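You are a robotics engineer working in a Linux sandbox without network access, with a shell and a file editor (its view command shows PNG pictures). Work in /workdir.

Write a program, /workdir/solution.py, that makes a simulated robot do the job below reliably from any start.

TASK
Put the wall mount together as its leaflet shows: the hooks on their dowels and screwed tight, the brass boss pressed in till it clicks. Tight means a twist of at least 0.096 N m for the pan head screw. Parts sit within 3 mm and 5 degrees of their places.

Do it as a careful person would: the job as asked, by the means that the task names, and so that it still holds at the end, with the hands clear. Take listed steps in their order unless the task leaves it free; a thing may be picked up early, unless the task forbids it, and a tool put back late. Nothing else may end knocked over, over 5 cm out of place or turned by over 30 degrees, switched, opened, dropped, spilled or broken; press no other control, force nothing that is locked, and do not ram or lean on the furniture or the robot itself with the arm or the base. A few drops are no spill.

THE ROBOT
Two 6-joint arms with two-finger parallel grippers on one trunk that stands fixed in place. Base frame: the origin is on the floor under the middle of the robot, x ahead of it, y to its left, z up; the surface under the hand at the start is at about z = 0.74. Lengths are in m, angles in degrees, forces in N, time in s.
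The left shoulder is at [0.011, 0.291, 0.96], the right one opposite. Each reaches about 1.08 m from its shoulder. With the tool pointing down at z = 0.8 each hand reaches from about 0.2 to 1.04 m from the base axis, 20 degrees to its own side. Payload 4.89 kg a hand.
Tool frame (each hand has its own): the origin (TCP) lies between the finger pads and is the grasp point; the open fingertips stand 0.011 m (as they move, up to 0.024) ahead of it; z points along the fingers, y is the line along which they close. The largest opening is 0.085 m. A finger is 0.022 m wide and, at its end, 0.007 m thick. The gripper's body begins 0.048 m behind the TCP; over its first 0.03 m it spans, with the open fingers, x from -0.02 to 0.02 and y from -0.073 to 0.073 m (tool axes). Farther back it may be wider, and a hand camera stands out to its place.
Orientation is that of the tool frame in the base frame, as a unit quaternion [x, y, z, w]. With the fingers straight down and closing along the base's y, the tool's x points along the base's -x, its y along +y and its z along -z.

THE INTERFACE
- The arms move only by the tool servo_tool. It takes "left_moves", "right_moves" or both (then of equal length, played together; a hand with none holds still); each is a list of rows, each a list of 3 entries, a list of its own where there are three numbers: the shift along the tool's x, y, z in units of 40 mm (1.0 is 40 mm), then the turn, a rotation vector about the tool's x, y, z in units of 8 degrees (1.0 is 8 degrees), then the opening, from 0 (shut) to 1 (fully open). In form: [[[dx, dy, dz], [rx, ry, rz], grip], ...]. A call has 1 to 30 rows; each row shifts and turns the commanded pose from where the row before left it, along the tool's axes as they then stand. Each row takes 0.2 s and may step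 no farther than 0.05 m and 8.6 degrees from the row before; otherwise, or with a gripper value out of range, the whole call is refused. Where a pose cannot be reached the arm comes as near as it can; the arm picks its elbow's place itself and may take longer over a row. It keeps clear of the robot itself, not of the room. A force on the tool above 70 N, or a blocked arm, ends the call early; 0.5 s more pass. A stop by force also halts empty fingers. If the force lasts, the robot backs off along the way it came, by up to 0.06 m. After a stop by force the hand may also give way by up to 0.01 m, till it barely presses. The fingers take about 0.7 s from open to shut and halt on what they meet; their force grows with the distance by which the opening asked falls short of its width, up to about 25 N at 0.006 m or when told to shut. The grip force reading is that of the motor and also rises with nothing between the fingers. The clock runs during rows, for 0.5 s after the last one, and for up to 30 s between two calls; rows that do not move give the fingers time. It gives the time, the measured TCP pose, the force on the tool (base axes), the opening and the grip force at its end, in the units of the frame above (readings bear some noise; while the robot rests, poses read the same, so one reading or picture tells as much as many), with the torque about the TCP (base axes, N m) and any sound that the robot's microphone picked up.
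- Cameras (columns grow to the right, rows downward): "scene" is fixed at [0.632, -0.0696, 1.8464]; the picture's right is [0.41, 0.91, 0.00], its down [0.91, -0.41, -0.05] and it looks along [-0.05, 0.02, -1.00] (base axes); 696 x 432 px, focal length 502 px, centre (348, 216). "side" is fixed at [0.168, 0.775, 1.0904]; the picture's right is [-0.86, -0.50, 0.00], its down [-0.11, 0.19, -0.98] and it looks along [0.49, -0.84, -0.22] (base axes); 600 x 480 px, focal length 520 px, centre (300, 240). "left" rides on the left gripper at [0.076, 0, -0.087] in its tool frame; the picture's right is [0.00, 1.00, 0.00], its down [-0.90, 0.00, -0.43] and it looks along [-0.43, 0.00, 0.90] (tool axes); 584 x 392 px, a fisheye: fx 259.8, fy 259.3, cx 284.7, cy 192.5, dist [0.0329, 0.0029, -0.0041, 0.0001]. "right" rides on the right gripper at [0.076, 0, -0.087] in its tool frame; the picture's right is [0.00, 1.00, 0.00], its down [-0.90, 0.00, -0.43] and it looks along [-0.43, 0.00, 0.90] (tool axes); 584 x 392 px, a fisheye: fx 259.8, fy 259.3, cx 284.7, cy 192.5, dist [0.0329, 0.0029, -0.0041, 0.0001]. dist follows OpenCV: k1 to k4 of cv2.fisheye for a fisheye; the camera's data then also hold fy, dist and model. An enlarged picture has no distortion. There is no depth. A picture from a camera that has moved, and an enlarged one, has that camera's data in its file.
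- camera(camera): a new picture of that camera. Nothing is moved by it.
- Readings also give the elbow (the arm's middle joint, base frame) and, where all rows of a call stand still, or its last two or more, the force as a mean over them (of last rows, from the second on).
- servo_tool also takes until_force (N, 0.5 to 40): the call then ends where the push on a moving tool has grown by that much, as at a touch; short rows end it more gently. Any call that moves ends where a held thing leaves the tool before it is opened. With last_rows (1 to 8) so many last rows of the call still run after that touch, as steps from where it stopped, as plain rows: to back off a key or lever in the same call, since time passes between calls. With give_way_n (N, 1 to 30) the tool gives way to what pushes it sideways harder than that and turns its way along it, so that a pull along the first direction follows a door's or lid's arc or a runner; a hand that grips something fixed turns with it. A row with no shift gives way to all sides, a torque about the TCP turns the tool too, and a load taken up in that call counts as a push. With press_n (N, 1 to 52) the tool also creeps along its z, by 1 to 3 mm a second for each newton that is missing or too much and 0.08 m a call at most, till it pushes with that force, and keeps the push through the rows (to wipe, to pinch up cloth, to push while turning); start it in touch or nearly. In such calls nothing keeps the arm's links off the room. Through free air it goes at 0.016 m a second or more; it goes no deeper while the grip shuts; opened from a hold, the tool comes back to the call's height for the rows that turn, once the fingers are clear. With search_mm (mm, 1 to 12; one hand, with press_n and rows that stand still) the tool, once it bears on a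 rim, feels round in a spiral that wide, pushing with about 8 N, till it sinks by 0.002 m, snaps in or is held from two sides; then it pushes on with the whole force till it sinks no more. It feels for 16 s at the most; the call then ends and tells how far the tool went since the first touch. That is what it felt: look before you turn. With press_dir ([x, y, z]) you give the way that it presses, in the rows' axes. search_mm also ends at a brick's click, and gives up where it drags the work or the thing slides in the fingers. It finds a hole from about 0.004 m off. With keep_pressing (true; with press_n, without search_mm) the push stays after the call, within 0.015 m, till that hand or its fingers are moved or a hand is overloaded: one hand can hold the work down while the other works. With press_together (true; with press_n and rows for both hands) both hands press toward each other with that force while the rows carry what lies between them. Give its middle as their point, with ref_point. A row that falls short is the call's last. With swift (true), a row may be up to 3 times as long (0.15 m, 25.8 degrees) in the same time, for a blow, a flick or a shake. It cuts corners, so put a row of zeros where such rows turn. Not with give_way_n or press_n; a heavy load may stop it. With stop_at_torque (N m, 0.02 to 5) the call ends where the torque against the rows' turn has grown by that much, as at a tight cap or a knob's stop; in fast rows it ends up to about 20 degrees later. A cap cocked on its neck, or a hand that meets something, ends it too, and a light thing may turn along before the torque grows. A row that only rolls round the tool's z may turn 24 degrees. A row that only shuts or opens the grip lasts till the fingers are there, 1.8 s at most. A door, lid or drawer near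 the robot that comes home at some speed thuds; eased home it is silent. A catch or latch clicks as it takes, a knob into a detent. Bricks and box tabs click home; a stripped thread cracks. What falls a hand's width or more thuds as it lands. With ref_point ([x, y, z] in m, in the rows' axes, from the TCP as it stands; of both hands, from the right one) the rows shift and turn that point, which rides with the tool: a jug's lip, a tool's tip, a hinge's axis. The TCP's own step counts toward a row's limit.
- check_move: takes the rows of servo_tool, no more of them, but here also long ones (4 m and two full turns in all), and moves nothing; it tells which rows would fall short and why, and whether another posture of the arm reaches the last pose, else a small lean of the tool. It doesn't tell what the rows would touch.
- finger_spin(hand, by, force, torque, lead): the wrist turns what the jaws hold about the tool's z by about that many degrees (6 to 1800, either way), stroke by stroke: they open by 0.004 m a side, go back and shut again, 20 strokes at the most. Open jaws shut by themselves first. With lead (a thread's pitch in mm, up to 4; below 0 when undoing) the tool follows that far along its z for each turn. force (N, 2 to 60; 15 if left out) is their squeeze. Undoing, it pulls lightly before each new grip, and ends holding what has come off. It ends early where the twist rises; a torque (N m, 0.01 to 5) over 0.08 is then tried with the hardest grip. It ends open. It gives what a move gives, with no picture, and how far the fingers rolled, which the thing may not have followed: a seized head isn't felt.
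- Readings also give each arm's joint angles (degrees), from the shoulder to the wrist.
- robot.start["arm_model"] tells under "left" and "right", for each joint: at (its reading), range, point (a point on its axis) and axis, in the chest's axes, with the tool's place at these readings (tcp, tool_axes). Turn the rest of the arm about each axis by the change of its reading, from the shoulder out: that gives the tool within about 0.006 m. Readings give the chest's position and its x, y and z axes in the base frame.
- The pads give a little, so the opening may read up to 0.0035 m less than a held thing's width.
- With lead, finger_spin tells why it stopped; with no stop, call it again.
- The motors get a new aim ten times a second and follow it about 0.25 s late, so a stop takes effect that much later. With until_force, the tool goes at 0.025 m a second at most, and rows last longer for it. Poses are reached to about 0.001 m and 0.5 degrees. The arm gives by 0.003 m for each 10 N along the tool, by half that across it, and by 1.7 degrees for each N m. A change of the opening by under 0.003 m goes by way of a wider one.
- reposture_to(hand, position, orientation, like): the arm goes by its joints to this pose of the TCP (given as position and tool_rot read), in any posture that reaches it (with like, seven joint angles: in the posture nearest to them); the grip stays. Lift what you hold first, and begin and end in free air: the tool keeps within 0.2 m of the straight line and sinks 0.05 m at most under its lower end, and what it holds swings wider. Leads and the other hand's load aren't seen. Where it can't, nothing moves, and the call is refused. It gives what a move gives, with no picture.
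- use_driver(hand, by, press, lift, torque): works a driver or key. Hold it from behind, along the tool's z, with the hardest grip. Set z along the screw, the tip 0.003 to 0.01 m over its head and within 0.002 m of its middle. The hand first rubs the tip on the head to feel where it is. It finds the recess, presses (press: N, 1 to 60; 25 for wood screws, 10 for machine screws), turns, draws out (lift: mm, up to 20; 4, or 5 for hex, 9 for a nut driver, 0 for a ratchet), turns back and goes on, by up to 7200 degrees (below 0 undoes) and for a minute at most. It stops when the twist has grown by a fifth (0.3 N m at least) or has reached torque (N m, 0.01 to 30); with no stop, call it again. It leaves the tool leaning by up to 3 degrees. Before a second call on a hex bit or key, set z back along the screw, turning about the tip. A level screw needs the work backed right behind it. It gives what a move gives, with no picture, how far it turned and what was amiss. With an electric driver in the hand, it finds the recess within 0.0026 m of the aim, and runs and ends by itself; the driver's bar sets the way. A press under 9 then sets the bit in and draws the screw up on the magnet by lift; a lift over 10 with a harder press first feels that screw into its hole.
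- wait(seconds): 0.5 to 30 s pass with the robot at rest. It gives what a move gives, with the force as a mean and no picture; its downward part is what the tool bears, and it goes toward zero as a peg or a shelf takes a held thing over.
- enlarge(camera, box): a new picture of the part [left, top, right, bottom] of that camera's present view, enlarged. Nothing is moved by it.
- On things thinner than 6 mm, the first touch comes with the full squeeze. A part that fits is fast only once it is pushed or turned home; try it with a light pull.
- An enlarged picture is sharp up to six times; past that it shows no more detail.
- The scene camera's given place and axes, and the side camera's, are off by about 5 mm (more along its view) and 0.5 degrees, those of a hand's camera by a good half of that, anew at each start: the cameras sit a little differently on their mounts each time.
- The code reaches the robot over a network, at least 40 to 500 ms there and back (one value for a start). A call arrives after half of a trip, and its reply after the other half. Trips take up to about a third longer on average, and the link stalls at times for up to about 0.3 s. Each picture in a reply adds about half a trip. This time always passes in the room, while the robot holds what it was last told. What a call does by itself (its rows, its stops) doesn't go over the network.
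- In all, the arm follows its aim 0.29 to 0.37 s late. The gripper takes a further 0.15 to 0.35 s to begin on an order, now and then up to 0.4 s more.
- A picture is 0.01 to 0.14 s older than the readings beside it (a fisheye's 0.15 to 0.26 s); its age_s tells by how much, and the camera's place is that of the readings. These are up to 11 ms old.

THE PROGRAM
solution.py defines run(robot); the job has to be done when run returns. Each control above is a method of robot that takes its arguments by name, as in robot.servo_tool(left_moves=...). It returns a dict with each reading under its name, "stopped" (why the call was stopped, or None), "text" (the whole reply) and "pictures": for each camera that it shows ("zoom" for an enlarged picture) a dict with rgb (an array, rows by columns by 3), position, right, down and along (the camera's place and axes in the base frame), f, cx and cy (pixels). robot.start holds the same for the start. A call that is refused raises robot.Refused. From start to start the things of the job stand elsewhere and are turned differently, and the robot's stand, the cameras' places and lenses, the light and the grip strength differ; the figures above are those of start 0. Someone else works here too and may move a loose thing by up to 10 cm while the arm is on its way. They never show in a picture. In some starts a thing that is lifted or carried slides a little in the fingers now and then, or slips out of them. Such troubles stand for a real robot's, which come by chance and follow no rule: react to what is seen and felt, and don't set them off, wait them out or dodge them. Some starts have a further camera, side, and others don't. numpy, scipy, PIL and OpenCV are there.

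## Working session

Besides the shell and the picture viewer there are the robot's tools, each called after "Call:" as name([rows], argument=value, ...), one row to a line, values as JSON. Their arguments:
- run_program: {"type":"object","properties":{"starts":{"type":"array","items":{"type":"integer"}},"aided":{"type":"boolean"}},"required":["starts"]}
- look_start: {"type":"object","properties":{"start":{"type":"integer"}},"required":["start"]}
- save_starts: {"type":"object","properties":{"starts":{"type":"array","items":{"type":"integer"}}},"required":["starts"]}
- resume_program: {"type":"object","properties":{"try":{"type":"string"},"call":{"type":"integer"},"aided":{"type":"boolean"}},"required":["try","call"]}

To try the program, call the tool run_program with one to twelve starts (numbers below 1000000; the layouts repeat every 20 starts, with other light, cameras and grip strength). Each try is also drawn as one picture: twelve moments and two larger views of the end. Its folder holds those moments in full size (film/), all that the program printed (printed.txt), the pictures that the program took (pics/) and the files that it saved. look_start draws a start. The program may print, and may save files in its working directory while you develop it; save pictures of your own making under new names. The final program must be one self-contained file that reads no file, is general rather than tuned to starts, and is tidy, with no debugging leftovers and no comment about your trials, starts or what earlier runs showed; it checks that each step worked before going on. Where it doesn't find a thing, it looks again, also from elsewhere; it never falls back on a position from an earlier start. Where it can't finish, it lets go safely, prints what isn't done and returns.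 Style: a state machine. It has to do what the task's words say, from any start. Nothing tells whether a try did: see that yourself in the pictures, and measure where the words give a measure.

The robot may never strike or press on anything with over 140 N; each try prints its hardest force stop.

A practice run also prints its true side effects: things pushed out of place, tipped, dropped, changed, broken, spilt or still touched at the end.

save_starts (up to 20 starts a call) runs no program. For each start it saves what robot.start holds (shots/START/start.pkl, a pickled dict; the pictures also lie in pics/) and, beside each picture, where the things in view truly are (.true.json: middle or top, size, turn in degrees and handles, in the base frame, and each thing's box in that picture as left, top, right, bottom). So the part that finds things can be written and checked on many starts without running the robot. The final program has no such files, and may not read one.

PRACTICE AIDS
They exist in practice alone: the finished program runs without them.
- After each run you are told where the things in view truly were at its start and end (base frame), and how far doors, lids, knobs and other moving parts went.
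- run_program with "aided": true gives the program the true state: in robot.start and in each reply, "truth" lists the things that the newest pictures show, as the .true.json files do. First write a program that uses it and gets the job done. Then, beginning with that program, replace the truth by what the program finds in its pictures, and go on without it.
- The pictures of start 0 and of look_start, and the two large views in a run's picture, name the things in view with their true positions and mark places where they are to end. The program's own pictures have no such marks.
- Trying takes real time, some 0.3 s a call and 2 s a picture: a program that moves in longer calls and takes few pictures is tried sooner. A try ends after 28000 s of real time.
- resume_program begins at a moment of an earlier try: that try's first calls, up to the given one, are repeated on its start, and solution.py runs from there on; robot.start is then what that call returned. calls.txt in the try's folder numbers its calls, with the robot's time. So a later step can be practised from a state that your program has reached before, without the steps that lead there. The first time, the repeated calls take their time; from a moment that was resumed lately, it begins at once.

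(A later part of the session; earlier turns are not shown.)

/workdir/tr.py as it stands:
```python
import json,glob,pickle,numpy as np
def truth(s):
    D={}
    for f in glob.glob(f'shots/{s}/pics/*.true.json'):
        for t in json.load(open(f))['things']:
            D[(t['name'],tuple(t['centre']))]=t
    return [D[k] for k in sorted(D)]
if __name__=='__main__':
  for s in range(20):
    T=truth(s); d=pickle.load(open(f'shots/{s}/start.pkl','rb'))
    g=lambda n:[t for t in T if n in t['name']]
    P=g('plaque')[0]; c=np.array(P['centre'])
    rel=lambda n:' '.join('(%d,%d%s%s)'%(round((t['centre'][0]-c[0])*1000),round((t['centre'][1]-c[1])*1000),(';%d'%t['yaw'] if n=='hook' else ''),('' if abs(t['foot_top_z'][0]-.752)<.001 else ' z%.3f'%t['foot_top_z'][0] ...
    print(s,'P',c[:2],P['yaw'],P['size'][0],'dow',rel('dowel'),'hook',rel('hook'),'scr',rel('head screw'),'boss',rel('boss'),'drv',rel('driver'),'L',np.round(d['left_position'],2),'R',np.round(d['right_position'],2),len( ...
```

```bash
cd /workdir && sed -n 1,330p src/p5.py
```

```text
# ---------------------------------------------------------------- the state machine

class State(enum.Enum):
    FIND_PLAQUE = enum.auto()
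    CALIBRATE = enum.auto()
    SURVEY = enum.auto()
    NEXT_STEP = enum.auto()
    SEARCH = enum.auto()
    RELOCATE = enum.auto()
    APPROACH = enum.auto()
    PICK = enum.auto()
    SET_DOWN = enum.auto()
    AIM = enum.auto()
    INSERT = enum.auto()
    RELEASE = enum.auto()
    CHECK = enum.auto()
    PRESS = enum.auto()
    DRIVE = enum.auto()
    TRY_TWIST = enum.auto()
    WITHDRAW = enum.auto()
    RECOVER = enum.auto()
    GIVE_UP = enum.auto()
    FINISH = enum.auto()
    DONE = enum.auto()


@dataclass(eq=False)
class Step:
    words: str
    kind: Kind
    side: int = None    # which of the two holes or screws
    part: Part = None   # what was fitted, once the step is done
    setbacks: int = 0

    @property
    def drives(self):
        return self.kind is DRIVERS and self.side is not None


SIDES = ("left", "right")
DOWEL_DEPTH, BOSS_DEPTH, SCREW_LENGTH = 15 * MM, 8 * MM, 24 * MM
DRIVING_TWIST, TIGHT = 0.2, 0.16    # N m; the task asks for 0.096 at least
MOST_SETBACKS = 12
TILES = [(-0.03, y) for y in (0.33, 0.11, -0.33, -0.11)]
OUTSKIRTS = [(0.2, 0.36), (0, 0.5), (-0.2, 0.3), (-0.2, 0), (-0.2, -0.3), (0, -0.5), (0.2, -0.36)]


def stowing():
    return Step("put the screwdriver back", DRIVERS)


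class Assembly:
    """The leaflet's steps. Each state is the method of its name, which gives the next state."""

    def __init__(self, robot):
        self.robot, self.hands, self.workplace = robot, Hands(robot), None
        self.steps = ([Step(f"put in the {SIDES[side]} dowel", DOWELS, side) for side in (1, 0)]
                      + [Step(f"put on the {SIDES[side]} hook", HOOKS, side) for side in (1, 0)]
                      + [Step(f"put in the {SIDES[side]} screw", SCREWS, side) for side in (0, 1)]
                      + [Step(f"tighten the {SIDES[side]} screw", DRIVERS, side) for side in (0, 1)]
                      + [stowing(), Step("press in the boss", BOSSES)])
        self.step, self.undone = self.steps[0], []
        self.grasp = self.seat = self.mark = None
        self.calibrated = {}
        self.clues = []                 # where to look first for a missing part; None once it has been looked for
        self.plaque_in_doubt = self.tight = False
        self.misses = 0                 # how often in a row the held part or its place was not made out
        self.pecks = self.presses = self.driver_weight = 0

    def run(self):
        state = State.FIND_PLAQUE
        while state is not State.DONE:
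            try:
                state = getattr(self, state.name.lower())()
            except (Mishap, self.robot.Refused) as trouble:
                print(f"Setback while about to {self.step.words}: {trouble}")
                self.step.setbacks += 1
                state = State.GIVE_UP if self.step.setbacks > MOST_SETBACKS else State.RECOVER

    def fitted(self, kind, side):
        return next(step.part for step in self.steps if step.kind is kind and step.side == side)

    def loose_parts(self):
        return [part for part in self.workplace.parts if part.kind is self.step.kind and part.loose]

    def holding(self):
        return self.grasp and self.grasp.arm.grasp

    def clicked(self):
        return self.step.kind is BOSSES and "snap" in self.hands.heard

    def target(self, step):
        """The seat of this step's part and the mark to aim it at."""
        plaque, board = self.workplace.plaque, self.workplace.board
        if step.kind is DOWELS:
            hole = carry(plaque, DOWEL_HOLES[step.side])
            return Seat(placed(plaque, hole - DOWEL_DEPTH * Z), DOWEL_DEPTH, 7 * MM), Mark(hole, 4.17 * MM)
        if step.kind is HOOKS:
            dowel, proud = self.fitted(DOWELS, step.side), DOWEL.high[2] - DOWEL_DEPTH
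            top = carry(dowel.pose, DOWEL.high[2] * Z)
            return Seat(placed(plaque, (*top[:2], plaque[2, 3])), proud, 8 * MM, spins=[0]), Mark(top, 4 * MM, dowel)
        if step.kind is SCREWS:
            bore = carry(self.fitted(HOOKS, step.side).pose, HOOK_BORE)
            return Seat(placed(plaque, bore - HOOK_BORE[2] * Z), HOOK_BORE[2], 6 * MM), Mark(bore, 2.75 * MM)
        if step.kind is BOSSES:
            hole = carry(plaque, BOSS_HOLE)
            return Seat(placed(plaque, hole - BOSS_DEPTH * Z), BOSS_DEPTH, 4 * MM), Mark(hole, 6.27 * MM)
        if step.drives:
            screw = self.fitted(SCREWS, step.side)
            head = carry(screw.pose, SCREW.high[2] * Z)
            return Seat(placed(plaque, head), 0, 0, lean=4), Mark(head, 4.5 * MM, screw)
        foot = carry(board, STAND_SPOT)
        return Seat(placed(board, foot), STAND.high[2], 0.03, spins=[0]), Mark(foot + STAND.high[2] * Z, 3.7 * MM)

    # ------------------------------------------------------------ getting to know the workplace

    def find_plaque(self):
        """Get a first idea of the plaque's place from the fixed cameras."""
        spots, best = lattice((0.35, -0.3, 0.7705), (0.9, 0.25, 0.7705), 0.008), Fit(None, 0, 0)
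        for camera in ("scene", "side"):
            if best.score < 0.35 and camera in self.robot.start["pictures"]:
                view = View(self.robot.camera(camera=camera)["pictures"][camera])
                guesses = scan(view, PLAQUE, [turn(Z, heading) for heading in (-8, -4, 0, 4, 8)], spots, 0.008, 4)
                fits = [fit([view], PLAQUE, guess, [8, 8, 0, 0, 0, 4], 6 * MM) for guess in guesses]
                best = max([best, *fits], key=lambda found: found.score)
        if best.score < 0.3:
            for arm in self.hands.arms:
                self.hands.go(arm, raised(arm.rest, 0.02 * self.step.setbacks), 0.045)
            raise Mishap("the plaque is not to be seen")
        self.workplace = self.hands.workplace = Workplace(best.pose)
        self.workplace.parts.append(Part(DRIVERS, best.pose @ shift(STAND_SPOT)))
        return State.CALIBRATE

    def calibrate(self):
        workplace, veer = self.workplace, 25 * math.sin(2 * self.step.setbacks)
        for arm in self.hands.arms[::-1]:
            if arm not in self.calibrated:
                self.calibrated[arm] = workplace.board = workplace.plaque = calibrate(self.hands, arm, veer)
        left, right = (self.calibrated[arm] for arm in self.hands.arms)
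        middle = shift((place_of(left) + place_of(right)) / 2)
        workplace.board = workplace.plaque = middle @ turn(Z, (heading_of(left) + heading_of(right)) / 2)
        workplace.parts[0].pose = workplace.board @ shift(STAND_SPOT)
        return State.SURVEY

    def look_around(self, centre, heading, slope, distance, fallen):
        arm, view = self.hands.look_from(centre, heading, slope, distance, 0.86 * distance)
        if view:
            look_over(self.hands, arm, view, centre, 0.55 * distance, fallen)
        return view

    def survey(self):
        for x, y in TILES:
            self.look_around(carry(self.workplace.board, (x, y, BOARD)), 0, 22, 0.43, fallen=False)
        return State.NEXT_STEP

    def search(self):
        """Look for what is missing: where it was last seen, then all over from one side after another."""
        hands, workplace, kind = self.hands, self.workplace, self.step.kind
        veer = 9 * self.step.setbacks % 27
        for clue in self.clues or []:
            views = [self.look_around(clue, heading + veer, slope, 0.34, fallen=True)
                     for heading, slope in ((0, 15), (60, 30), (-60, 30)) if hands.missing()]
            views = [view for view in views if view]
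            if kind in hands.missing() and len(views) > 1:
                found = find_leaning(views, workplace, kind, clue)
                if found.score > 0.28:
                    workplace.parts.append(Part(kind, found.pose))
        lookouts = [(x, y, heading, 25) for heading in (-50, 50, 0) for x, y in TILES]
        for x, y, heading, slope in lookouts + [(x, y, 0, 15) for x, y in OUTSKIRTS]:
            if hands.missing():
                self.look_around(carry(workplace.board, (x, y, BOARD)), heading + veer, slope, 0.4, fallen=True)
        self.clues = None
        if not self.loose_parts():
            self.step.setbacks += MOST_SETBACKS // 2
            raise Mishap(f"the {self.step.kind.name} is not to be found")
        return State.NEXT_STEP

    def relocate(self):
        """Look at the whole plaque again, and move what is fitted to it along with it."""
        workplace, self.plaque_in_doubt = self.workplace, False
        riders = [part for part in workplace.parts if not part.loose]
        for heading in (0, -30, 30):
            view = self.hands.look_from(place_of(workplace.plaque), heading, 20, 0.3, 0.26)[1]
            found = view and sight_plaque(view, workplace.plaque, [(part.kind.shape, part.pose) for part in riders])
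            if found and found.score > 0.3:
                change = levelled(found.pose, workplace.plaque[2, 3]) @ inverse(workplace.plaque)
                workplace.plaque = change @ workplace.plaque
                for part in riders:
                    part.pose = change @ part.pose
                return State.NEXT_STEP
        raise Mishap("the plaque does not lie where it did")

    # ------------------------------------------------------------ fetching a part

    def next_step(self):
        waiting = [step for step in self.steps if not step.part]
        if not waiting:
            return State.FINISH
        workplace, arms = self.workplace, self.hands.arms
        self.step, self.pecks, self.presses = waiting[0], 0, 0
        if self.plaque_in_doubt:
            return State.RELOCATE
        self.seat, self.mark = self.target(self.step)
        if self.holding():
            if self.can_seat(self.seat):
                return State.AIM
            self.seat = None
        elif not self.loose_parts() or (self.clues is not None and self.hands.missing()):
            return State.SEARCH
        else:
            self.grasp = plan_grasp(workplace, arms, self.loose_parts(), self.seat)
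            if self.grasp:
                return State.APPROACH
        if self.step.drives:
            self.steps.insert(self.steps.index(self.step), stowing())
            raise Mishap("the screwdriver has to be taken anew from its stand")
        self.step.setbacks += 1
        if self.holding():
            return State.SET_DOWN
        relay = plan_relay(workplace, arms, self.loose_parts(), self.seat)
        if not relay:
            self.step.setbacks += 2
            self.clues = [part.middle for part in self.loose_parts()]
            workplace.parts = [part for part in workplace.parts if part not in self.loose_parts()]
            raise Mishap(f"no grasp takes the {self.step.kind.name} to its place")
        (self.grasp, self.seat), self.mark = relay, None
        return State.APPROACH

    def can_seat(self, seat):
        """Whether the part can be brought to the seat as it is held."""
        slid = np.linalg.norm(carry(self.grasp.held, self.grasp.point))
        return not (self.step.drives and slid > 0.02) and complete(self.grasp, seat, Room(self.workplace))

    def approach(self):
        """Hover over the part and see that it, and what is round it, are still as they were."""
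        hands, workplace, grasp = self.hands, self.workplace, self.grasp
        arm, part = grasp.arm, grasp.part
        self.clues = [part.middle]
        arm.opening = grasp.width + FINGER_PLAY
        hands.travel(arm, raised(grasp.tool, grasp.hover))
        look_over(hands, arm, hands.look(arm, part.middle, 0.24), part.middle, 0.13)
        if part not in workplace.parts:
            raise Mishap(f"the {part.kind.name} is not where it was")
        close = hands.look(arm, part.middle, 2.6 * part.kind.shape.radius)
        workplace.parts.remove(part)
        found = refit(close, workplace, part, 3 * MM)
        rival = identify(close, workplace, part.kind, part.middle) if found.score < 0.55 else found
        if rival.score > max(found.score + 0.12, 0.48):
            workplace.parts.append(Part(part.kind, rival.pose))
            raise Mishap(f"the {part.kind.name} lies otherwise than it seemed to")
        if found.score < 0.25:
            raise Mishap(f"the {part.kind.name} is not where it was")
        part.pose = found.pose
        workplace.parts.append(part)
        if Room(workplace).leeway(arm, grasp.tool, arm.opening, grasp.hover) < MM:
            raise Mishap(f"there is no room for the fingers at the {part.kind.name}")
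        return State.PICK

    def pick(self):
        """Take the part and lift it till the fingers would be clear of it, had it stayed behind."""
        hands, workplace, grasp = self.hands, self.workplace, self.grasp
        arm, part, tool = grasp.arm, grasp.part, grasp.tool
        to_the_floor = Room(workplace).gaps(arm, tool, grasp.width)[1] < 1.5 * MM
        hands.settle(arm, raised(tool, grasp.overlap + 8 * MM), 1.2 * MM)
        if hands.lower(arm, tool[2, 3] - 2.5 * MM * to_the_floor, 5, 5 * MM) and arm.pose[2, 3] > tool[2, 3] + 2.5 * MM:
            raise Mishap(f"the fingers met something at the {part.kind.name}")
        hands.grip(arm, 0)
        workplace.parts.remove(part)
        grasp.held = inverse(arm.pose) @ part.pose
        grasp.held[1, 3] -= carry(grasp.held, grasp.point)[1]
        arm.grasp, hands.heard, self.misses = grasp, "", 0
        hands.check_hold(arm)
        hands.go(arm, raised(arm.aim, grasp.overlap + 3 * MM), 6 * MM)
        return State.AIM if self.mark else State.SET_DOWN

    def let_go(self):
        """Open the fingers and draw them off the part."""
        hands, grasp = self.hands, self.grasp
        arm = grasp.arm
        grasp.part.pose = arm.pose @ grasp.held
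        hands.grip(arm, grasp.width + FINGER_PLAY)
        arm.grasp, self.clues = None, [grasp.part.middle]
        back = arm.aim @ shift(0, 0, -0.016)
        hands.move(arm, arm.between(arm.aim, back, 8 * MM, 8) + arm.between(back, raised(back, grasp.hover - 0.014), 0.012, 8))

    def set_down(self):
        """Put the part down on a free spot."""
        hands, workplace, grasp = self.hands, self.workplace, self.grasp
        arm, part = grasp.arm, grasp.part
        if not self.seat:
            rests = [rest_at(spot, part, part.pose) for spot in workplace.free_spots(part, place_of(arm.pose))]
            rests += [rest_at(spot, part, arm.pose @ grasp.held) for spot in workplace.free_spots(part, place_of(arm.pose))]
            self.seat = next((rest for rest in rests if complete(grasp, rest, Room(workplace))), rests[-1])
        tool = seat_tool(self.seat, grasp)
        hands.travel(arm, raised(tool, 0.02))
        hands.lower(arm, tool[2, 3] - 6 * MM, 3, 1.5 * MM)
        self.let_go()
        return State.NEXT_STEP

    # ------------------------------------------------------------ fitting it

    def hover(self):
        """A pose over the seat from which the hand's own camera sees the mark past the part."""
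        grasp, room = self.grasp, Room(self.workplace)
        arm, over = grasp.arm, seat_tool(self.seat, grasp, self.seat.depth + 0.016)
        across = over[:3, 1] * np.sign(over[:3, 1] @ (arm.side * Y - 0.3 * X))
        away = unit((place_of(over) - place_of(over @ CAMERA)) * (1, 1, 0))
        options = [shift(way * reach * MM) @ over for reach in (0, 12, 18, 24, 32) for way in (across, away, -across)]
        options = [tool for tool in options if not self.misses or apart(place_of(tool), place_of(arm.aim)) > 8 * MM]

        def covered(tool):
            if not arm.reaches(tool) or min(room.gaps(arm, tool, arm.width, loaded=True)) < 6 * MM:
                return 2.0
            eye, things = place_of(tool @ CAMERA), self.workplace.things() + [(grasp.part.kind.shape, tool @ grasp.held)]
            rim = self.mark.centre + 1.3 * (self.mark.outline - self.mark.centre)
            return (hidden(rim, eye, things) | behind_hands(rim, eye, [(tool, hand_boxes(arm.width))])).mean()

        return min(options, key=covered)

    def aim(self):
        """Carry the part over its seat and see both at once, with this hand's camera and from the side."""
        hands, workplace, grasp, mark = self.hands, self.workplace, self.grasp, self.mark
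        arm, shape = grasp.arm, grasp.part.kind.shape
        tool = self.hover()
        hands.travel(arm, tool)
        body = carry(tool @ grasp.held, shape.cloud[shape.cloud[:, 2] < 0.075])
        body = body[::max(len(body) // 40, 1)]
        facing = -hands.other(arm).side * Y
```

```bash
cd /workdir && sed -n 330,530p src/p5.py; cat src/tail.py
```

```text
        facing = -hands.other(arm).side * Y
        hands.watch(arm, tool, np.vstack([mark.outline] * 3 + [body - 2 * shape.high[1] * facing]), self.misses > 0)
        hands.check_hold(arm)
        both = np.vstack([mark.outline, body])
        views = hands.look_twice(arm, (both.min(0) + both.max(0)) / 2, np.linalg.norm(np.ptp(both, axis=0)) + 0.02)
        others = workplace.things(but=mark.part) + [(shape, arm.pose @ grasp.held)]
        here, there = (mark.find(view, others) for view in views)
        if here is not None and there is not None and np.linalg.norm(here - there) < 3.5 * MM:
            hands.observer_shift = hands.observer_shift + here - there
            views[1].displace(here - there)
        found = fit_held(views, arm, workplace.things())
        self.misses += 1
        if found.score < 0.25:
            if self.misses > 2 and grasp.part.kind is not DRIVERS:
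                self.seat = None
                return State.SET_DOWN
            raise Mishap(f"the {grasp.part.kind.name} is not to be made out between the fingers")
        grasp.held = inverse(arm.pose) @ found.pose
        if here is None and there is None:
            self.plaque_in_doubt = self.misses > 1
            raise Mishap("the place for the part is not to be seen")
        self.misses, seen = 0, there if here is None else here
        self.seat.pose, mark.centre = shift(seen - mark.centre) @ self.seat.pose, seen
        if not self.can_seat(replace(self.seat, spins=[grasp.spin])):
            raise Mishap(f"the {grasp.part.kind.name} has slid too far in the fingers")
        return State.DRIVE if self.step.drives else State.INSERT

    def insert(self):
        """Lower the part into its seat; where it lands on the rim, lift it and try again close by."""
        hands, grasp, seat = self.hands, self.grasp, self.seat
        arm = grasp.arm
        rim = seat_tool(seat, grasp, seat.depth)
        for _ in range(3):
            wander = 0.3 * MM * math.sqrt(max(self.pecks - 1, 0)) * turn(Z, 137.5 * self.pecks)[:3, 0]
            self.pecks += 1
            hands.settle(arm, shift(wander) @ raised(rim, 3 * MM), 0.5 * MM)
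            hands.lower(arm, rim[2, 3] - 4 * MM, 3, 1.2 * MM)
            if self.clicked():
                return State.RELEASE
            if arm.pose[2, 3] < rim[2, 3] - 2.2 * MM:
                home = seat_tool(seat, grasp, grasp.short)
                hands.lower(arm, home[2, 3] - 1.5 * MM * (not grasp.short), 4, 2 * MM)
                return State.RELEASE
            hands.go(arm, raised(arm.aim, 4 * MM))
        if self.pecks % 12 == 0:
            raise Mishap(f"the {grasp.part.kind.name} does not go in")
        return State.AIM

    def release(self):
        self.let_go()
        return State.CHECK

    def check(self):
        """See how the part sits, and go on, press it home, or take it for loose again."""
        workplace, part, home = self.workplace, self.grasp.part, self.seat.pose
        kind, shape = part.kind, part.kind.shape
        workplace.parts = [other for other in workplace.parts if other is not part]
        views = self.hands.look_twice(self.grasp.arm, carry(home, shape.middle) + 4 * MM * Z, 2.6 * shape.radius + 8 * MM)
        found = fit_seated(views, part, home, min(self.seat.depth, 0.016), others=workplace.things())
        if found.score < 0.22 and not self.clicked():
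            raise Mishap(f"the {kind.name} is not to be seen in its place")
        part.pose = home if self.clicked() else found.pose
        workplace.parts.append(part)
        proud, silent = part.pose[2, 3] - home[2, 3], kind is BOSSES and not self.clicked()
        if kind in (DOWELS, HOOKS, BOSSES) and (proud > 2 * MM or silent) and self.presses < 3:
            return State.PRESS
        if proud > 3 * MM or (kind is HOOKS and abs(heading_of(inverse(home) @ part.pose)) > 1.6):
            raise Mishap(f"the {kind.name} does not sit right")
        if silent:
            print("The boss is pressed home, but no click was heard.")
        part.loose, self.step.part = kind is DRIVERS, part
        return State.NEXT_STEP

    def press(self):
        """Push the part home with the shut fingertips."""
        hands, part, arm = self.hands, self.grasp.part, self.grasp.arm
        room, top = Room(self.workplace, but=part), part.kind.shape.high[2] + fingertip(0)
        home = place_of(self.seat.pose) + top * Z
        tools = [placed(pointing(heading, lean), home) for lean in (0, 10) for heading in range(-165, 180, 15)]
        tools = [tool for tool in tools if room.leeway(arm, tool, 0, 0.03) > 4 * MM]
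        if not tools:
            raise Mishap(f"there is no room to press the {part.kind.name}")
        tool = min(tools, key=lambda tool: np.linalg.norm(turn_vector(inverse(arm.aim) @ tool)) + 5 * tilt_of(tool @ DOWN))
        self.presses += 1
        hands.grip(arm, 0)
        over = raised(tool, part.pose[2, 3] - self.seat.pose[2, 3] + 5 * MM)
        hands.travel(arm, raised(over, 0.012))
        hands.settle(arm, over, MM)
        hands.lower(arm, home[2] - 0.02, 25 + 5 * self.presses if part.kind is BOSSES else 12, 1.5 * MM)
        hands.go(arm, raised(tool, 0.04), 8 * MM)
        hands.grip(arm, 0.05)
        return State.CHECK

    # ------------------------------------------------------------ driving a screw

    def drive(self):
        """Set the bit over the screw's head and turn the screw till it resists."""
        hands, arm, self.tight = self.hands, self.grasp.arm, False
        hands.settle(arm, seat_tool(self.seat, self.grasp, 5 * MM), MM)
        self.driver_weight = hands.weigh(arm)
        for _ in range(5):
            stopped = hands.call("use_driver", hand=arm.name, by=7200, press=10, lift=4, torque=DRIVING_TWIST)["stopped"]
            arm.aim = arm.pose
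            hands.check_hold(arm)
            if stopped:
                return State.TRY_TWIST if "twist" in stopped else State.WITHDRAW
        return State.WITHDRAW

    def try_twist(self):
        """Turn on in small steps till the screw bears the twist, then ease the bit back to the middle of its play."""
        hands, arm = self.hands, self.grasp.arm
        for _ in range(36):
            hands.follow(arm, [arm.aim @ turn(Z, 1)] * 3, press_n=10)
            self.tight = arm.torque[2] > TIGHT
            if self.tight:
                break
        arm.aim = placed(arm.aim, place_of(arm.pose))
        hands.go(arm, arm.aim @ turn(Z, -4.5))
        return State.WITHDRAW

    def withdraw(self):
        """Ease the bit out of the head; where it sticks and the plaque comes along, set that down and rock the bit."""
        hands, workplace, arm, screw = self.hands, self.workplace, self.grasp.arm, self.mark.part
        start, tip = arm.aim, shift(place_of(arm.pose @ self.grasp.held))
        for attempt in range(12):
            poses = []
            for row in range(25):
                rock = turn(turn(Z, 30 * row)[:3, 0], min(0.5 * attempt, 2) * (row < 23))
                twist = turn(Z, attempt % 3 + 1.2 * math.sin(row * math.pi / 3))
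                poses.append(raised(tip @ rock @ inverse(tip) @ start @ twist, 6.5 * MM * (row / 24) ** 1.5))
            hands.move(arm, poses)
            if hands.weigh(arm) < self.driver_weight + 1.4:
                break
            hands.go(arm, start, 1.5 * MM)
        else:
            self.step.setbacks += MOST_SETBACKS
            raise Mishap("the bit does not come out of the screw")
        hands.go(arm, raised(arm.aim, 0.016), 4 * MM)
        home = placed(workplace.plaque, carry(self.fitted(HOOKS, self.step.side).pose, HOOK_BORE) - SCREW_LENGTH * Z)
        found = fit_seated(hands.look_twice(arm, carry(home, 0.03 * Z), 0.05), screw, home, 0.014,
                           floor=home[2, 3] + SCREW_LENGTH - MM,
                           others=workplace.things(but=screw) + [(DRIVER, arm.pose @ self.grasp.held)])
        if found.score > 0.25:
            screw.pose = placed(home, place_of(found.pose))
        if not self.tight or (found.score > 0.25 and found.pose[2, 3] > home[2, 3] + 4.5 * MM):
            raise Mishap("the screw is not yet down and tight")
        screw.pose, self.step.part = home, screw
        return State.NEXT_STEP

    # ------------------------------------------------------------ setbacks and the end

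    def recover(self):
        """Get the hands clear after a setback, and find out where things stand."""
        hands, grasp = self.hands, self.grasp
        if self.holding() and not grasp.arm.holds():
            pose = grasp.arm.pose @ grasp.held
            hands.grip(grasp.arm, grasp.width + FINGER_PLAY)
            grasp.arm.grasp, self.clues = None, [place_of(pose), grasp.part.middle]
            if self.mark and not self.step.drives and apart(place_of(pose), self.mark.centre) < 0.04:
                hands.go(grasp.arm, raised(grasp.arm.aim, 0.04), 0.01)
                return State.CHECK
        if not self.workplace:
            return State.FIND_PLAQUE
        for arm in hands.arms:
            if arm.pose[2, 3] < self.workplace.board[2, 3] + 0.1:
                hands.go(arm, raised(arm.aim, 0.02), 0.01)
        return State.NEXT_STEP if len(self.calibrated) == 2 else State.CALIBRATE

    def give_up(self):
        """Leave the remaining steps undone, but for putting back a screwdriver that is in the hand."""
        stow = self.step.drives and self.holding() and not self.undone
        self.undone += [step.words for step in self.steps if not step.part and step.words not in self.undone]
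        self.steps = [step for step in self.steps if step.part]
        if stow:
            self.step = stowing()
            self.steps.append(self.step)
            return State.RECOVER
        return State.FINISH

    def finish(self):
        """Put down what is still held, take the hands away and tell what is not done."""
        for arm in self.hands.arms if self.workplace else []:
            try:
                if arm.grasp:
                    self.seat = None
                    self.set_down()
                self.hands.travel(arm, arm.rest)
            except (Mishap, self.robot.Refused) as trouble:
                print(f"The {arm.name} hand stays where it is: {trouble}")
                self.hands.grip(arm, FULL_OPENING)
        for words in self.undone:
            print(f"Not done: {words}")
        return State.DONE


def run(robot):
    Assembly(robot).run()


# ======================= development logging (not in the final program)
import pickle as _pk, time as _tm, traceback as _tb, os as _os
np.set_printoptions(precision=2, suppress=True, linewidth=250)
_L = open("log.txt", "w", buffering=1); _S = {"t": 0.0, "n": 0, "truth": {}, "calls": 0}
_os.makedirs("v", exist_ok=True)
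def _log(*a): print("%6.1f" % _S["t"], *a, file=_L)
_print = print
def print(*a, **k):
    if "file" not in k: _log("PRINT", *a)
    _print(*a, **k)
def _name(shape): return next((k for k, v in globals().items() if v is shape and k.isupper()), "fix")
def _rel(p): return (np.asarray(p) - _S.get("origin", np.zeros(3))) * 1e3
class _Robot:
    def __init__(s, r): s._r = r; s.start = r.start; s.Refused = r.Refused
    def __getattr__(s, name):
        def f(**kw):
            o = getattr(s._r, name)(**kw); _S["calls"] += 1
            _S["t"] = o.get("time_s", _S["t"])
            if o.get("truth"): _S["truth"] = o["truth"]
            if name in ("enlarge", "camera"):
                _S["n"] += 1; _S["pic"] = list(o["pictures"].values())[0]; _S["cam"] = kw["camera"]
            else:
                h = kw.get("hand") or ("left" if "left_moves" in kw else "right" if "right_moves" in kw else _S.get("h", "right")); _S["h"] = h
                extra = {k: v for k, v in o.items() if not k.startswith(("left_", "right_", "chest", "time_s", "text", "pictures", "truth", "stopped in")) and v and "allow" not in k}
                if extra.get("stopped"): extra["stopped"] = extra["stopped"][:110].replace("the force on the tool changed by as much as was asked; the commanded pose now lies", "touch")
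                opts = {k: v for k, v in kw.items() if not k.endswith("_moves")}
                _S["last"] = (h, "#%d %s %s n%d %s" % (_S["calls"], name[:6], h[0], len(kw.get(h + "_moves", [])), opts or ""), "at %s F%s T%s w%.1f %s" % (_rel(o[h + "_position"]), np.array(o[h + "_wrist_force"]), np.array(o[h + "_ft_torque"]), o[h + "_grip_width"] * 1e3, extra or ""))
                _log("   ", *_S["last"][1:])
            return o
        return f
_vi = View.__init__
def _vinit(s, picture, *a, **k):
    _vi(s, picture, *a, **k); s.n = _S["n"]; s.rgb = picture["rgb"]
    _pk.dump((dict(picture, rgb=cv2.imencode(".jpg", picture["rgb"], [cv2.IMWRITE_JPEG_QUALITY, 96, cv2.IMWRITE_JPEG_SAMPLING_FACTOR, cv2.IMWRITE_JPEG_SAMPLING_FACTOR_444])[1]), a), open("v/%03d.pkl" % s.n, "wb"))
    _log("    pic", s.n, _S["cam"], "f%.0f" % s.f)
View.__init__ = _vinit
_FITS = []
_fit = fit
def fit(views, shape, pose, *a, **k):
    f = _fit(views, shape, pose, *a, **k); who = _tb.extract_stack(limit=2)[0].name
    _FITS.append(([v.n for v in views], _name(shape), f.pose, f.score, who, [v.eye.copy() for v in views]))
    if who not in ("look_over", "pin_down") and (who not in ("refit", "<listcomp>", "sight_plaque", "find_leaning") or f.score > 0.2):
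        _log("      fit", who, _name(shape), [v.n for v in views], "%.2f seen %.2f" % (f.score, f.seen), "at", _rel(place_of(f.pose)), "d", (place_of(f.pose) - place_of(pose)) * 1e3, "dr", turn_vector(f.pose @ inverse(pose)))
    return f
_mf = Mark.find
def _mfind(s, view, others):
    r = _mf(s, view, others); _log("      mark", view.n, None if r is None else ((r - s.centre) * 1e3, _rel(r))); return r
Mark.find = _mfind
_fo = Hands.follow
def _follow(s, arm, poses, **o):
    r = _fo(s, arm, poses, **o); g = [arm.aim, *poses][-1]
    _log("        err", (place_of(arm.pose) - place_of(g)) * 1e3, turn_vector(arm.pose @ inverse(g))); return r
Hands.follow = _follow
_cal = calibrate
def calibrate(hands, arm, veer):
    p = _cal(hands, arm, veer); _S["origin"] = place_of(p).round(3); _log("cal", arm.name, place_of(arm.mount) * 1e3, turn_vector(arm.mount), place_of(p) * 1e3, heading_of(p)); return p
def _truth(hands, arm, tag):
    o = hands.robot.camera(camera=hands.other(arm).name)
    _log(tag, [(t["name"].split()[-1], _rel(t["centre"]).round(0).tolist(), t["yaw"], t["tilt"]) for t in o.get("truth") or [] if t["name"].split()[-1] in ("screw", "plaque", "screwdriver")])
_we = Hands.weigh
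def _weigh(s, arm):
    r = _we(s, arm); _log("hang %.1f" % r)
    if _S["truth"]: _truth(s, arm, "      truth")
    return r
Hands.weigh = _weigh
_dr = Assembly.drive
def _drive(s):
    r = _dr(s)
    if _S["truth"]: _truth(s.hands, s.grasp.arm, "      truth")
    return r
Assembly.drive = _drive
_tt = Assembly.try_twist
def _try(s):
    r = _tt(s); _log("twist", s.tight)
    if _S["truth"]: _truth(s.hands, s.grasp.arm, "      truth")
    return r
Assembly.try_twist = _try
_pd = pin_down
def pin_down(views, shape, poses, *a, **k):
    f = _pd(views, shape, poses, *a, **k); who = _tb.extract_stack(limit=2)[0].name; pose = poses[0]
    _FITS.append(([v.n for v in views], _name(shape), f.pose, f.score + 1e-6, who, [v.eye.copy() for v in views]))
    _log("      fit", who, _name(shape), [v.n for v in views], "%.2f seen %.2f" % (f.score, f.seen), "at", _rel(place_of(f.pose)), "d", (place_of(f.pose) - place_of(pose)) * 1e3, "dr", turn_vector(f.pose @ inverse(pose)))
    return f
def _wrap(name):
    g = getattr(Assembly, name)
    def f(s, *a):
        t = _tm.process_time(); _log("==", name.upper(), s.step.words)
        try: return g(s, *a)
        finally:
            if name in ("survey", "search"): _log("parts", [(p.kind.name, _rel(p.middle).round(0).tolist(), round(tilt_of(p.pose))) for p in s.workplace.parts])
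            if name == "approach": _log("grasp", s.grasp.arm.name, "cost %.0f lean %.0f spin %.0f short %.0f" % (s.grasp.cost, tilt_of(s.grasp.held @ DOWN), s.grasp.spin, s.grasp.short * 1e3), _rel(s.grasp.part.middle))
            if name in ("check", "withdraw", "aim", "recover", "search") and _S["truth"]: _log("truth", [(t["name"].split()[-1], _rel(t["centre"]).round(0).tolist(), t["yaw"], t["tilt"]) for t in _S["truth"] if "wall" not in t["name"]])
            if _tm.process_time() - t > 3: _log("cpu %.1f" % (_tm.process_time() - t))
            _pk.dump(_FITS, open("fits.pkl", "wb"))
    setattr(Assembly, name, f)
for _s in State:
    if _s is not State.DONE: _wrap(_s.name.lower())
DROPS, SKIP_DRIVE = (), False
_tr = Hands.travel
def _travel(s, arm, goal):
    if arm.grasp and arm.grasp.part.kind.name in _S["drops"]:
        _S["drops"].remove(arm.grasp.part.kind.name)
        if SKIP_DRIVE and arm.grasp.part.kind is DRIVERS:
            goal = placed(goal, carry(s.workplace.plaque, PILOT_HOLES[0] + 0.045 * Z) + place_of(goal) - place_of(goal @ arm.grasp.held))
        route = Room(s.workplace).route(arm, goal); other = s.other(arm)
        if too_close(arm, route, other, other.aim): _tr(s, other, other.rest)
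        k = int(max(_S["rng"].uniform(-0.1, 0.9), 0) * len(route)); s.move(arm, route[:k + 1])
        _log("PRINT dev: DROP %s at %s" % (arm.grasp.part.kind.name, _rel(place_of(arm.pose @ arm.grasp.held)).round().tolist()))
        s.grip(arm, arm.grasp.width + 0.012); s.call("wait", seconds=1); s.grip(arm, 0)
        s.check_hold(arm)
    return _tr(s, arm, goal)
Hands.travel = _travel
def run(robot):
    _S["drops"] = list(DROPS); _S["rng"] = np.random.default_rng(int(abs(sum(robot.start["left_position"])) * 1e4))
    A = Assembly(_Robot(robot))
    if SKIP_DRIVE: A.steps = [st for st in A.steps if not st.drives]
    try: A.run()
    except Exception: _log(_tb.format_exc()); _print(_tb.format_exc()[-600:])
    _print("time", _S["t"], "pics", _S["n"])
```

```bash
cd /workdir && cat src/p2.py; cat dev.py
```

```text
# ---------------------------------------------------------------- vision

BINS = 8


def camera_pose(picture):
    axes = np.stack([picture["right"], picture["down"], picture["along"]], 1)
    pose = shift(picture["position"])
    pose[:3, :3] = Rotation.from_matrix(axes).as_matrix()
    return pose


def sample(image, uv):
    """The image's values at picture coordinates of shape (rows, columns, 2)."""
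    return cv2.remap(image, (uv - 0.5).astype(np.float32), None, cv2.INTER_LINEAR, borderMode=cv2.BORDER_REPLICATE)


def behind_hands(points, eye, hands, margin=0.8 * MM):
    """Which points the (tool pose, boxes) pairs hide from the eye."""
    covered = np.zeros(len(points), bool)
    for tool, boxes in hands:
        local, lens = carry(inverse(tool), points)[:, None], carry(inverse(tool), eye)
        boxes = boxes[~((lens > boxes[:, 0] - 0.01) & (lens < boxes[:, 1] + 0.01)).all(1)]
        near, far = box_span(local, lens - local, boxes[:, 0] - margin, boxes[:, 1] + margin)
        covered |= ((far > np.maximum(near, 0)) & (near < 1)).any(1)
    return covered


class View:
    """An undistorted picture with its camera's pose and its edge field."""

    def __init__(self, picture, mount=np.eye(4), hands=()):
        self.reported = camera_pose(picture)
        self.remount(mount)
        self.f, self.centre = picture["f"], np.array([picture["cx"], picture["cy"]])
        self.size = np.array(picture["rgb"].shape[1::-1])
        self.hands = hands
        self.logs = np.log(cv2.GaussianBlur(picture["rgb"].astype(np.float32), (0, 0), 0.9) + 12)
        red, green, blue = np.moveaxis(self.logs, -1, 0)
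        self.tensor = np.zeros(self.logs.shape, np.float32)
        for channel in ((red + green + blue) / 3, (red - blue) / 2, (2 * green - red - blue) / 4):
            gx, gy = (cv2.Sobel(channel, cv2.CV_32F, k, 1 - k, scale=1 / 8) for k in (1, 0))
            floor = max(4 * float(np.median(np.hypot(gx[::3, ::3], gy[::3, ::3]))), 0.012)
            self.tensor += np.dstack([gx * gx, gx * gy, gy * gy]) / floor ** 2
        self.ridges = None

    def remount(self, mount):
        self.pose = self.reported @ mount
        self.eye = place_of(self.pose)

    def displace(self, offset):
        self.eye = self.eye + offset

    def project(self, points):
        local = (points - self.eye) @ self.pose[:3, :3]
        return self.centre + self.f * local[..., :2] / np.maximum(local[..., 2:], 1e-3)

    def pixel(self, point):
        """The size of a pixel at that point."""
        return max(float((point - self.eye) @ self.pose[:3, 2]), 0.02) / self.f

    def shows(self, points):
        """Which points lie in the picture and not behind a hand."""
        uv = self.project(points)
        seen = ((uv > 2) & (uv < self.size - 2)).all(-1)
        return seen & ~behind_hands(points, self.eye, self.hands)

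    def normals(self, points, tangents):
        """Unit normals, in the picture, of edges in space."""
        along = unit(self.project(points + MM * tangents) - self.project(points))
        return np.stack([along[:, 1], -along[:, 0]], 1)

    def bins(self, points, tangents):
        """Which of the orientation maps each edge belongs to."""
        nx, ny = self.normals(points, tangents).T
        return np.round(np.arctan2(ny, nx) * BINS / np.pi).astype(np.int32) % BINS

    def redness(self, points):
        """The median logarithm of red over blue at the points."""
        red, _, blue = sample(self.logs, self.project(points)[None])[0].T
        return float(np.median(red - blue))

    def discount(self, points, reach):
        """Wipe out the edges within reach of these points, since something known accounts for them."""
        keep = np.ones(self.size[::-1], np.uint8)
        points = points[self.shows(points)]
        for point, (u, v) in zip(points, self.project(points).astype(int)):
            cv2.circle(keep, (u, v), int(reach / self.pixel(point) + 1.5), 0, -1)
        self.tensor, self.ridges = self.tensor * keep[..., None], None

    def orientation_maps(self, slack):
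        """For each edge direction, how well an edge lies within slack pixels, less the local clutter."""
        if self.ridges is None:
            xx, xy, yy = np.moveaxis(self.tensor, -1, 0)
            angle, power = np.arctan2(2 * xy, xx - yy) / 2, np.hypot(xx - yy, 2 * xy)
            grid = np.dstack(np.meshgrid(np.arange(self.size[0]), np.arange(self.size[1]))) + 0.5
            across = np.dstack([np.cos(angle), np.sin(angle)])
            crest = (power >= sample(power, grid + across)) & (power >= sample(power, grid - across))
            strength = crest * power / (power + 1)
            self.ridges = [strength * np.maximum(np.cos(2 * (angle - k * np.pi / BINS)), 0) ** 2 for k in range(BINS)]
        reach = max(int(round(slack)), 1)
        disc = cv2.getStructuringElement(cv2.MORPH_ELLIPSE, (2 * reach + 1, 2 * reach + 1))
        maps = [cv2.blur(cv2.dilate(ridge.astype(np.float32), disc), (reach | 1, reach | 1)) for ridge in self.ridges]
        maps = np.array([m - 0.6 * cv2.blur(m, (12 * reach + 1, 12 * reach + 1)) for m in maps])
        maps[:, [0, -1]] = maps[:, :, [0, -1]] = 0
        return maps


def evenly(weight, count=64):
    """Indices spread evenly over the weights."""
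    return np.searchsorted(np.cumsum(weight), (np.arange(count) + 0.5) / count * weight.sum())


def scan(view, shape, rests, spots, step, count):
    """The best separate poses of a shape that rests in one of these ways on one of these spots."""
    spots = spots[(np.abs(view.project(spots) - view.size / 2) < view.size / 2 + 20).all(1)]
    if not len(spots):
        return []
    maps = view.orientation_maps(0.8 * step / view.pixel(spots.mean(0)))
    if len(spots) > 1000:
        blob = int(2 * shape.radius / view.pixel(spots.mean(0))) | 1
        busy = cv2.blur(np.maximum(maps.max(0), 0), (blob, blob))
        cells = np.clip(view.project(spots + carry(rests[0], shape.middle)).astype(int), 0, view.size - 1)
        spots = spots[busy[cells[:, 1], cells[:, 0]] > 0.1]
    lens = np.array([[view.f, 0, view.centre[0]], [0, view.f, view.centre[1]], [0, 0, 1]]) @ view.pose[:3, :3].T
    best, best_rest = np.full(len(spots), -1.0), np.zeros(len(spots), int)
    tile = np.floor(spots[:, :2] / 0.11) @ [1, 1000]
    for key in np.unique(tile):
        group = np.flatnonzero(tile == key)
        centre = spots[group].mean(0)
        offsets = ((spots[group] - centre) @ lens.T).astype(np.float32)
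        for index, rest in enumerate(rests):
            pose = shift(centre) @ rest
            eye = carry(inverse(pose), view.eye)
            points, tangents, weight = shape.edges(eye)
            picks = evenly(weight)
            picks = picks[~shape.hides(points[picks], eye)]
            points = carry(pose, points[picks])
            bins = view.bins(points, tangents[picks] @ pose[:3, :3].T)
            base = ((points - view.eye) @ lens.T).astype(np.float32)
            scale = 1 / (offsets[:, 2:] + base[:, 2])
            u = np.clip(((offsets[:, :1] + base[:, 0]) * scale).astype(np.int32), 0, view.size[0] - 1)
            v = np.clip(((offsets[:, 1:2] + base[:, 1]) * scale).astype(np.int32), 0, view.size[1] - 1)
            score = maps.ravel().take((bins * view.size[1] + v) * view.size[0] + u).mean(1)
            better = score > best[group]
            best[group[better]], best_rest[group[better]] = score[better], index
    found = []
    while len(found) < count and len(best) and best.max() > 0.15:
        k = best.argmax()
        found.append(shift(spots[k]) @ rests[best_rest[k]])
        best[np.linalg.norm(spots - spots[k], axis=1) < max(3 * step, 0.3 * shape.radius)] = -1
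    return found


def match_edges(view, points, tangents, slack):
    """For each edge point: the way across the edge, how far the picture's edge lies, and how clear it is."""
    across = unit(np.cross(tangents, view.eye - points))
    offsets = np.linspace(-2.4, 2.4, 33) * slack
    uv = view.project(points[:, None] + across[:, None] * offsets[:, None])
    nx, ny = view.normals(points, tangents).T[..., None]
    xx, xy, yy = np.moveaxis(sample(view.tensor, uv), -1, 0)
    power = xx * nx * nx + 2 * xy * nx * ny + yy * ny * ny
    clear = np.maximum(power - 2 * (xx + yy - power), 0) / (xx + yy + 1)
    crest = np.zeros(power.shape, bool)
    crest[:, 1:-1] = (power[:, 1:-1] >= power[:, :-2]) & (power[:, 1:-1] > power[:, 2:])
    rating = crest * clear * np.exp(-0.5 * (offsets / slack) ** 2)
    row, pick = np.arange(len(points)), np.clip(rating.argmax(1), 1, len(offsets) - 2)
    before, top, after = (power[row, pick + k] for k in (-1, 0, 1))
    between = np.clip(0.5 * (before - after) / np.minimum(before - 2 * top + after, -1e-9), -0.5, 0.5)
    return across, offsets[pick] + between * (offsets[1] - offsets[0]), rating[row, pick]


def visible_edges(view, shape, pose, floor=None, others=()):
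    """The edge points of a shape that the view shows, their tangents and weights, and their share of all."""
    eye = carry(inverse(pose), view.eye)
    points, tangents, weight = shape.edges(eye)
    keep = ~shape.hides(points, eye)
    points, tangents, weight = carry(pose, points[keep]), tangents[keep] @ pose[:3, :3].T, weight[keep]
    if floor is not None:
        weight = weight * (points[:, 2] > floor)
    keep = view.shows(points) & (weight > 0) & ~hidden(points, view.eye, others)
    return points[keep], tangents[keep], weight[keep], weight[keep].sum() / max(weight.sum(), 1e-9)


def support(uv, weight, rating):
    """How clear the edges are in the weaker half of an outline's sectors."""
    around = uv - weight @ uv / weight.sum()
    order = np.argsort(np.arctan2(around[:, 1], around[:, 0]))
    sector = (np.cumsum(weight[order]) / weight.sum() * 5.999).astype(int)
    means = np.bincount(sector, (weight * rating)[order], 6) / (np.bincount(sector, weight[order], 6) + 1e-12)
    return np.sort(means)[:3].mean()


@dataclass
class Fit:
    pose: np.ndarray
    score: float
    seen: float


def fit(views, shape, pose, freedom, slack, frame=None, floor=None, others=()):
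    """Pull a shape onto the edges in one or more views.

    freedom gives the likely error of the pose (mm along, degrees about the axes of frame; 0 holds it).
    Edges under the height floor or behind the other (shape, pose) pairs are left out.
    """
    frame = shift(place_of(pose)) if frame is None else frame
    spread = np.array(freedom, float) * np.repeat([MM, math.pi / 180], 3)
    finest = [max(1.3 * view.pixel(carry(pose, shape.middle)), 0.25 * MM) for view in views]
    ratio = max(slack / min(finest), 1)
    state = np.zeros(6)
    for stage in [*np.geomspace(ratio, 1, 2 + int(2 * math.log2(ratio))) * min(finest), 0, 0]:
        moved = frame @ shift(state[:3]) @ turn(state[3:], 180 / math.pi)
        current = moved @ inverse(frame) @ pose
        stiffness, pull = np.eye(6), -np.divide(state, spread, out=np.zeros(6), where=spread > 0)
        agreement = seen = 1e-9
        for view, least in zip(views, finest):
            points, tangents, weight, share = visible_edges(view, shape, current, floor, others)
            if len(points) < 8:
                continue
            width = max(stage, least)
            across, gap, rating = match_edges(view, points, tangents, width)
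            lever = np.cross(points - place_of(moved), across)
            slope = np.hstack([across @ frame[:3, :3], lever @ frame[:3, :3]]) * spread
            trust = weight * rating / (4 * MM) / (0.5 * width) ** 2
            stiffness, pull = stiffness + slope.T * trust @ slope, pull + slope.T @ (trust * gap)
            agreement, seen = agreement + share * support(view.project(points), weight, rating), seen + share
        if seen < 1e-6:
            return Fit(current, 0.0, 0.0)
        state = state + np.linalg.solve(stiffness, pull) * spread
    return Fit(current, agreement / seen, seen / len(views))


SLIDE_STEP = 1.5 * MM


def pin_down(views, shape, poses, slides, freedom, pivot=(0, 0, 0), axes=np.eye(4), **cover):
    """The best fit of a shape that has one of these poses but for one of these slides; the first pose is likeliest."""
    strays = np.array([np.linalg.norm(place_of(pose) - place_of(poses[0])) for pose in poses])
    ratings = -3 * (strays[:, None] + np.linalg.norm(slides, axis=1))
    for view in views:
        maps = view.orientation_maps(0.7 * SLIDE_STEP / view.pixel(carry(poses[0], shape.middle)))
        for rating, pose in zip(ratings, poses):
            points, tangents, weight, share = visible_edges(view, shape, pose, **cover)
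            if share > 0.15:
                points, tangents = points[evenly(weight)], tangents[evenly(weight)]
                uv = np.clip(view.project(points + slides[:, None]).astype(int), 0, view.size - 1)
                rating += maps[view.bins(points, tangents), uv[..., 1], uv[..., 0]].mean(1)
    fits = []
    for _ in range(3):
        which, slide = np.unravel_index(ratings.argmax(), ratings.shape)
        guess = shift(slides[slide]) @ poses[which]
        fits.append(fit(views, shape, guess, freedom, SLIDE_STEP, placed(axes, carry(guess, pivot)), **cover))
        ratings[:, np.linalg.norm(slides - slides[slide], axis=1) < 1.9 * SLIDE_STEP] = -9
    return max(enumerate(fits), key=lambda ranked: ranked[1].score - 0.02 * ranked[0])[1]


def find_hole(view, centre, radius, reach):
    """The middle of a dark round hole in a level face, within reach of centre; None if there is none."""
    rim, shade = ring_of(40), view.logs[..., 1:].mean(-1)
    grid = np.arange(-reach, reach + 1e-6, max(0.4 * MM, reach / 20))
    tries = centre + np.array([(x, y, 0) for x in grid for y in grid])
    band = max(0.7 * MM, 1.5 * view.pixel(centre))
    outer, inner = (sample(shade, view.project(tries[:, None] + rim * (radius + k * band))) for k in (1, -1))
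    contrast = np.minimum(outer - inner, 0.35).mean(1)
    centre = tries[contrast.argmax()]
    if contrast.max() < 0.2 or not view.shows(centre + rim * (radius + band)).all():
        return None
    offsets = np.linspace(-1.3 * band, 1.3 * band, 41)
    design = np.c_[rim[:, :2], np.ones(len(rim))]
    for _ in range(2):
        rays = view.project(centre + rim[:, None] * (radius + offsets)[:, None])
        rise = cv2.GaussianBlur(np.gradient(np.exp(sample(shade, rays)), axis=1), (9, 1), 0)
        peak = np.maximum(rise - 0.5 * rise.max(1, keepdims=True), 0) + 1e-9
        gap, trust = peak @ offsets / peak.sum(1), np.ones(len(rim))
        for _ in range(4):
            answer = np.linalg.lstsq(design * trust[:, None], gap * trust, rcond=None)[0]
            trust = 1 / np.sqrt(1 + ((design @ answer - gap) / (0.12 * band)) ** 2)
        centre = centre + [answer[0], answer[1], 0]
    return centre if abs(answer[2]) < 0.45 * band and trust.mean() > 0.55 else None
import pickle,glob,time,sys
exec(''.join(open(f).read() for f in sorted(glob.glob('/workdir/src/p[0-9].py'))))
from PIL import Image
from tr import truth
np.set_printoptions(precision=2,suppress=True,linewidth=200)
def load(f): return pickle.load(open(f,'rb'))
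def mountof(x): x=np.array(x); return shift(x[:3]*MM)@turn(x[3:],1)
CAL0={'left':mountof([ 0.37,-1.42,-0.49,-0.07,0.08,-0.06]),'right':mountof([ 0.16,-0.18,-2.02,0.03,0.19,-0.33])}
def rgb_of(view): return np.clip(np.exp(view.logs)-12,0,255).astype(np.uint8)
def draw(im,view,shape,pose,col=(255,0,0),sc=1):
    eye=carry(inverse(pose),view.eye); p,t,w=shape.edges(eye); p=carry(pose,p[~shape.hides(p,eye)])
    p=p[view.shows(p)]
    for u,v in (view.project(p)*sc).astype(int): cv2.circle(im,(u,v),1 if sc*view.f>1000 else 0,col,-1)
    return im
def sheet(ims,out='v/a.png',cols=4,size=400):
    ims=[cv2.resize(i,(size,size*i.shape[0]//i.shape[1]),interpolation=cv2.INTER_AREA) for i in ims]
    h=max(i.shape[0] for i in ims); W=np.zeros((h*((len(ims)+cols-1)//cols),size*cols,3),np.uint8)
    for k,i in enumerate(ims): W[h*(k//cols):h*(k//cols)+i.shape[0],size*(k%cols):size*(k%cols+1)]=i
    Image.fromarray(W).save(out)
def getview(run,n):
    pic,a=load('runs/%s/v/%03d.pkl'%(run,n)); pic=dict(pic,rgb=cv2.imdecode(pic['rgb'],1)); v=View(pic,*a); v.rgb=pic['rgb']; v.n=n; return v
SH=dict(DOWEL=DOWEL,SCREW=SCREW,BOSS=BOSS,DRIVER=DRIVER,HOOK=HOOK,PLAQUE=PLAQUE)
def show(run,ns,cols=4,size=400,who=None,out='v/a.png',minscore=0.0):
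    fits=load('runs/%s/fits.pkl'%run); ims=[]
    for n in ns:
        v=getview(run,n); im=v.rgb.copy()
        c=[f for f in fits if n in f[0] and f[1] in SH and (who is None or f[4] in who) and f[3]>minscore]
        for name in {f[1] for f in c}:
            f=max([f for f in c if f[1]==name],key=lambda f:f[3]); v.eye=f[5][f[0].index(n)]; draw(im,v,SH[name],f[2])
        cv2.putText(im,str(n),(5,25),0,0.8,(255,255,0),2); ims.append(im)
    sheet(ims,out,cols,size)
```

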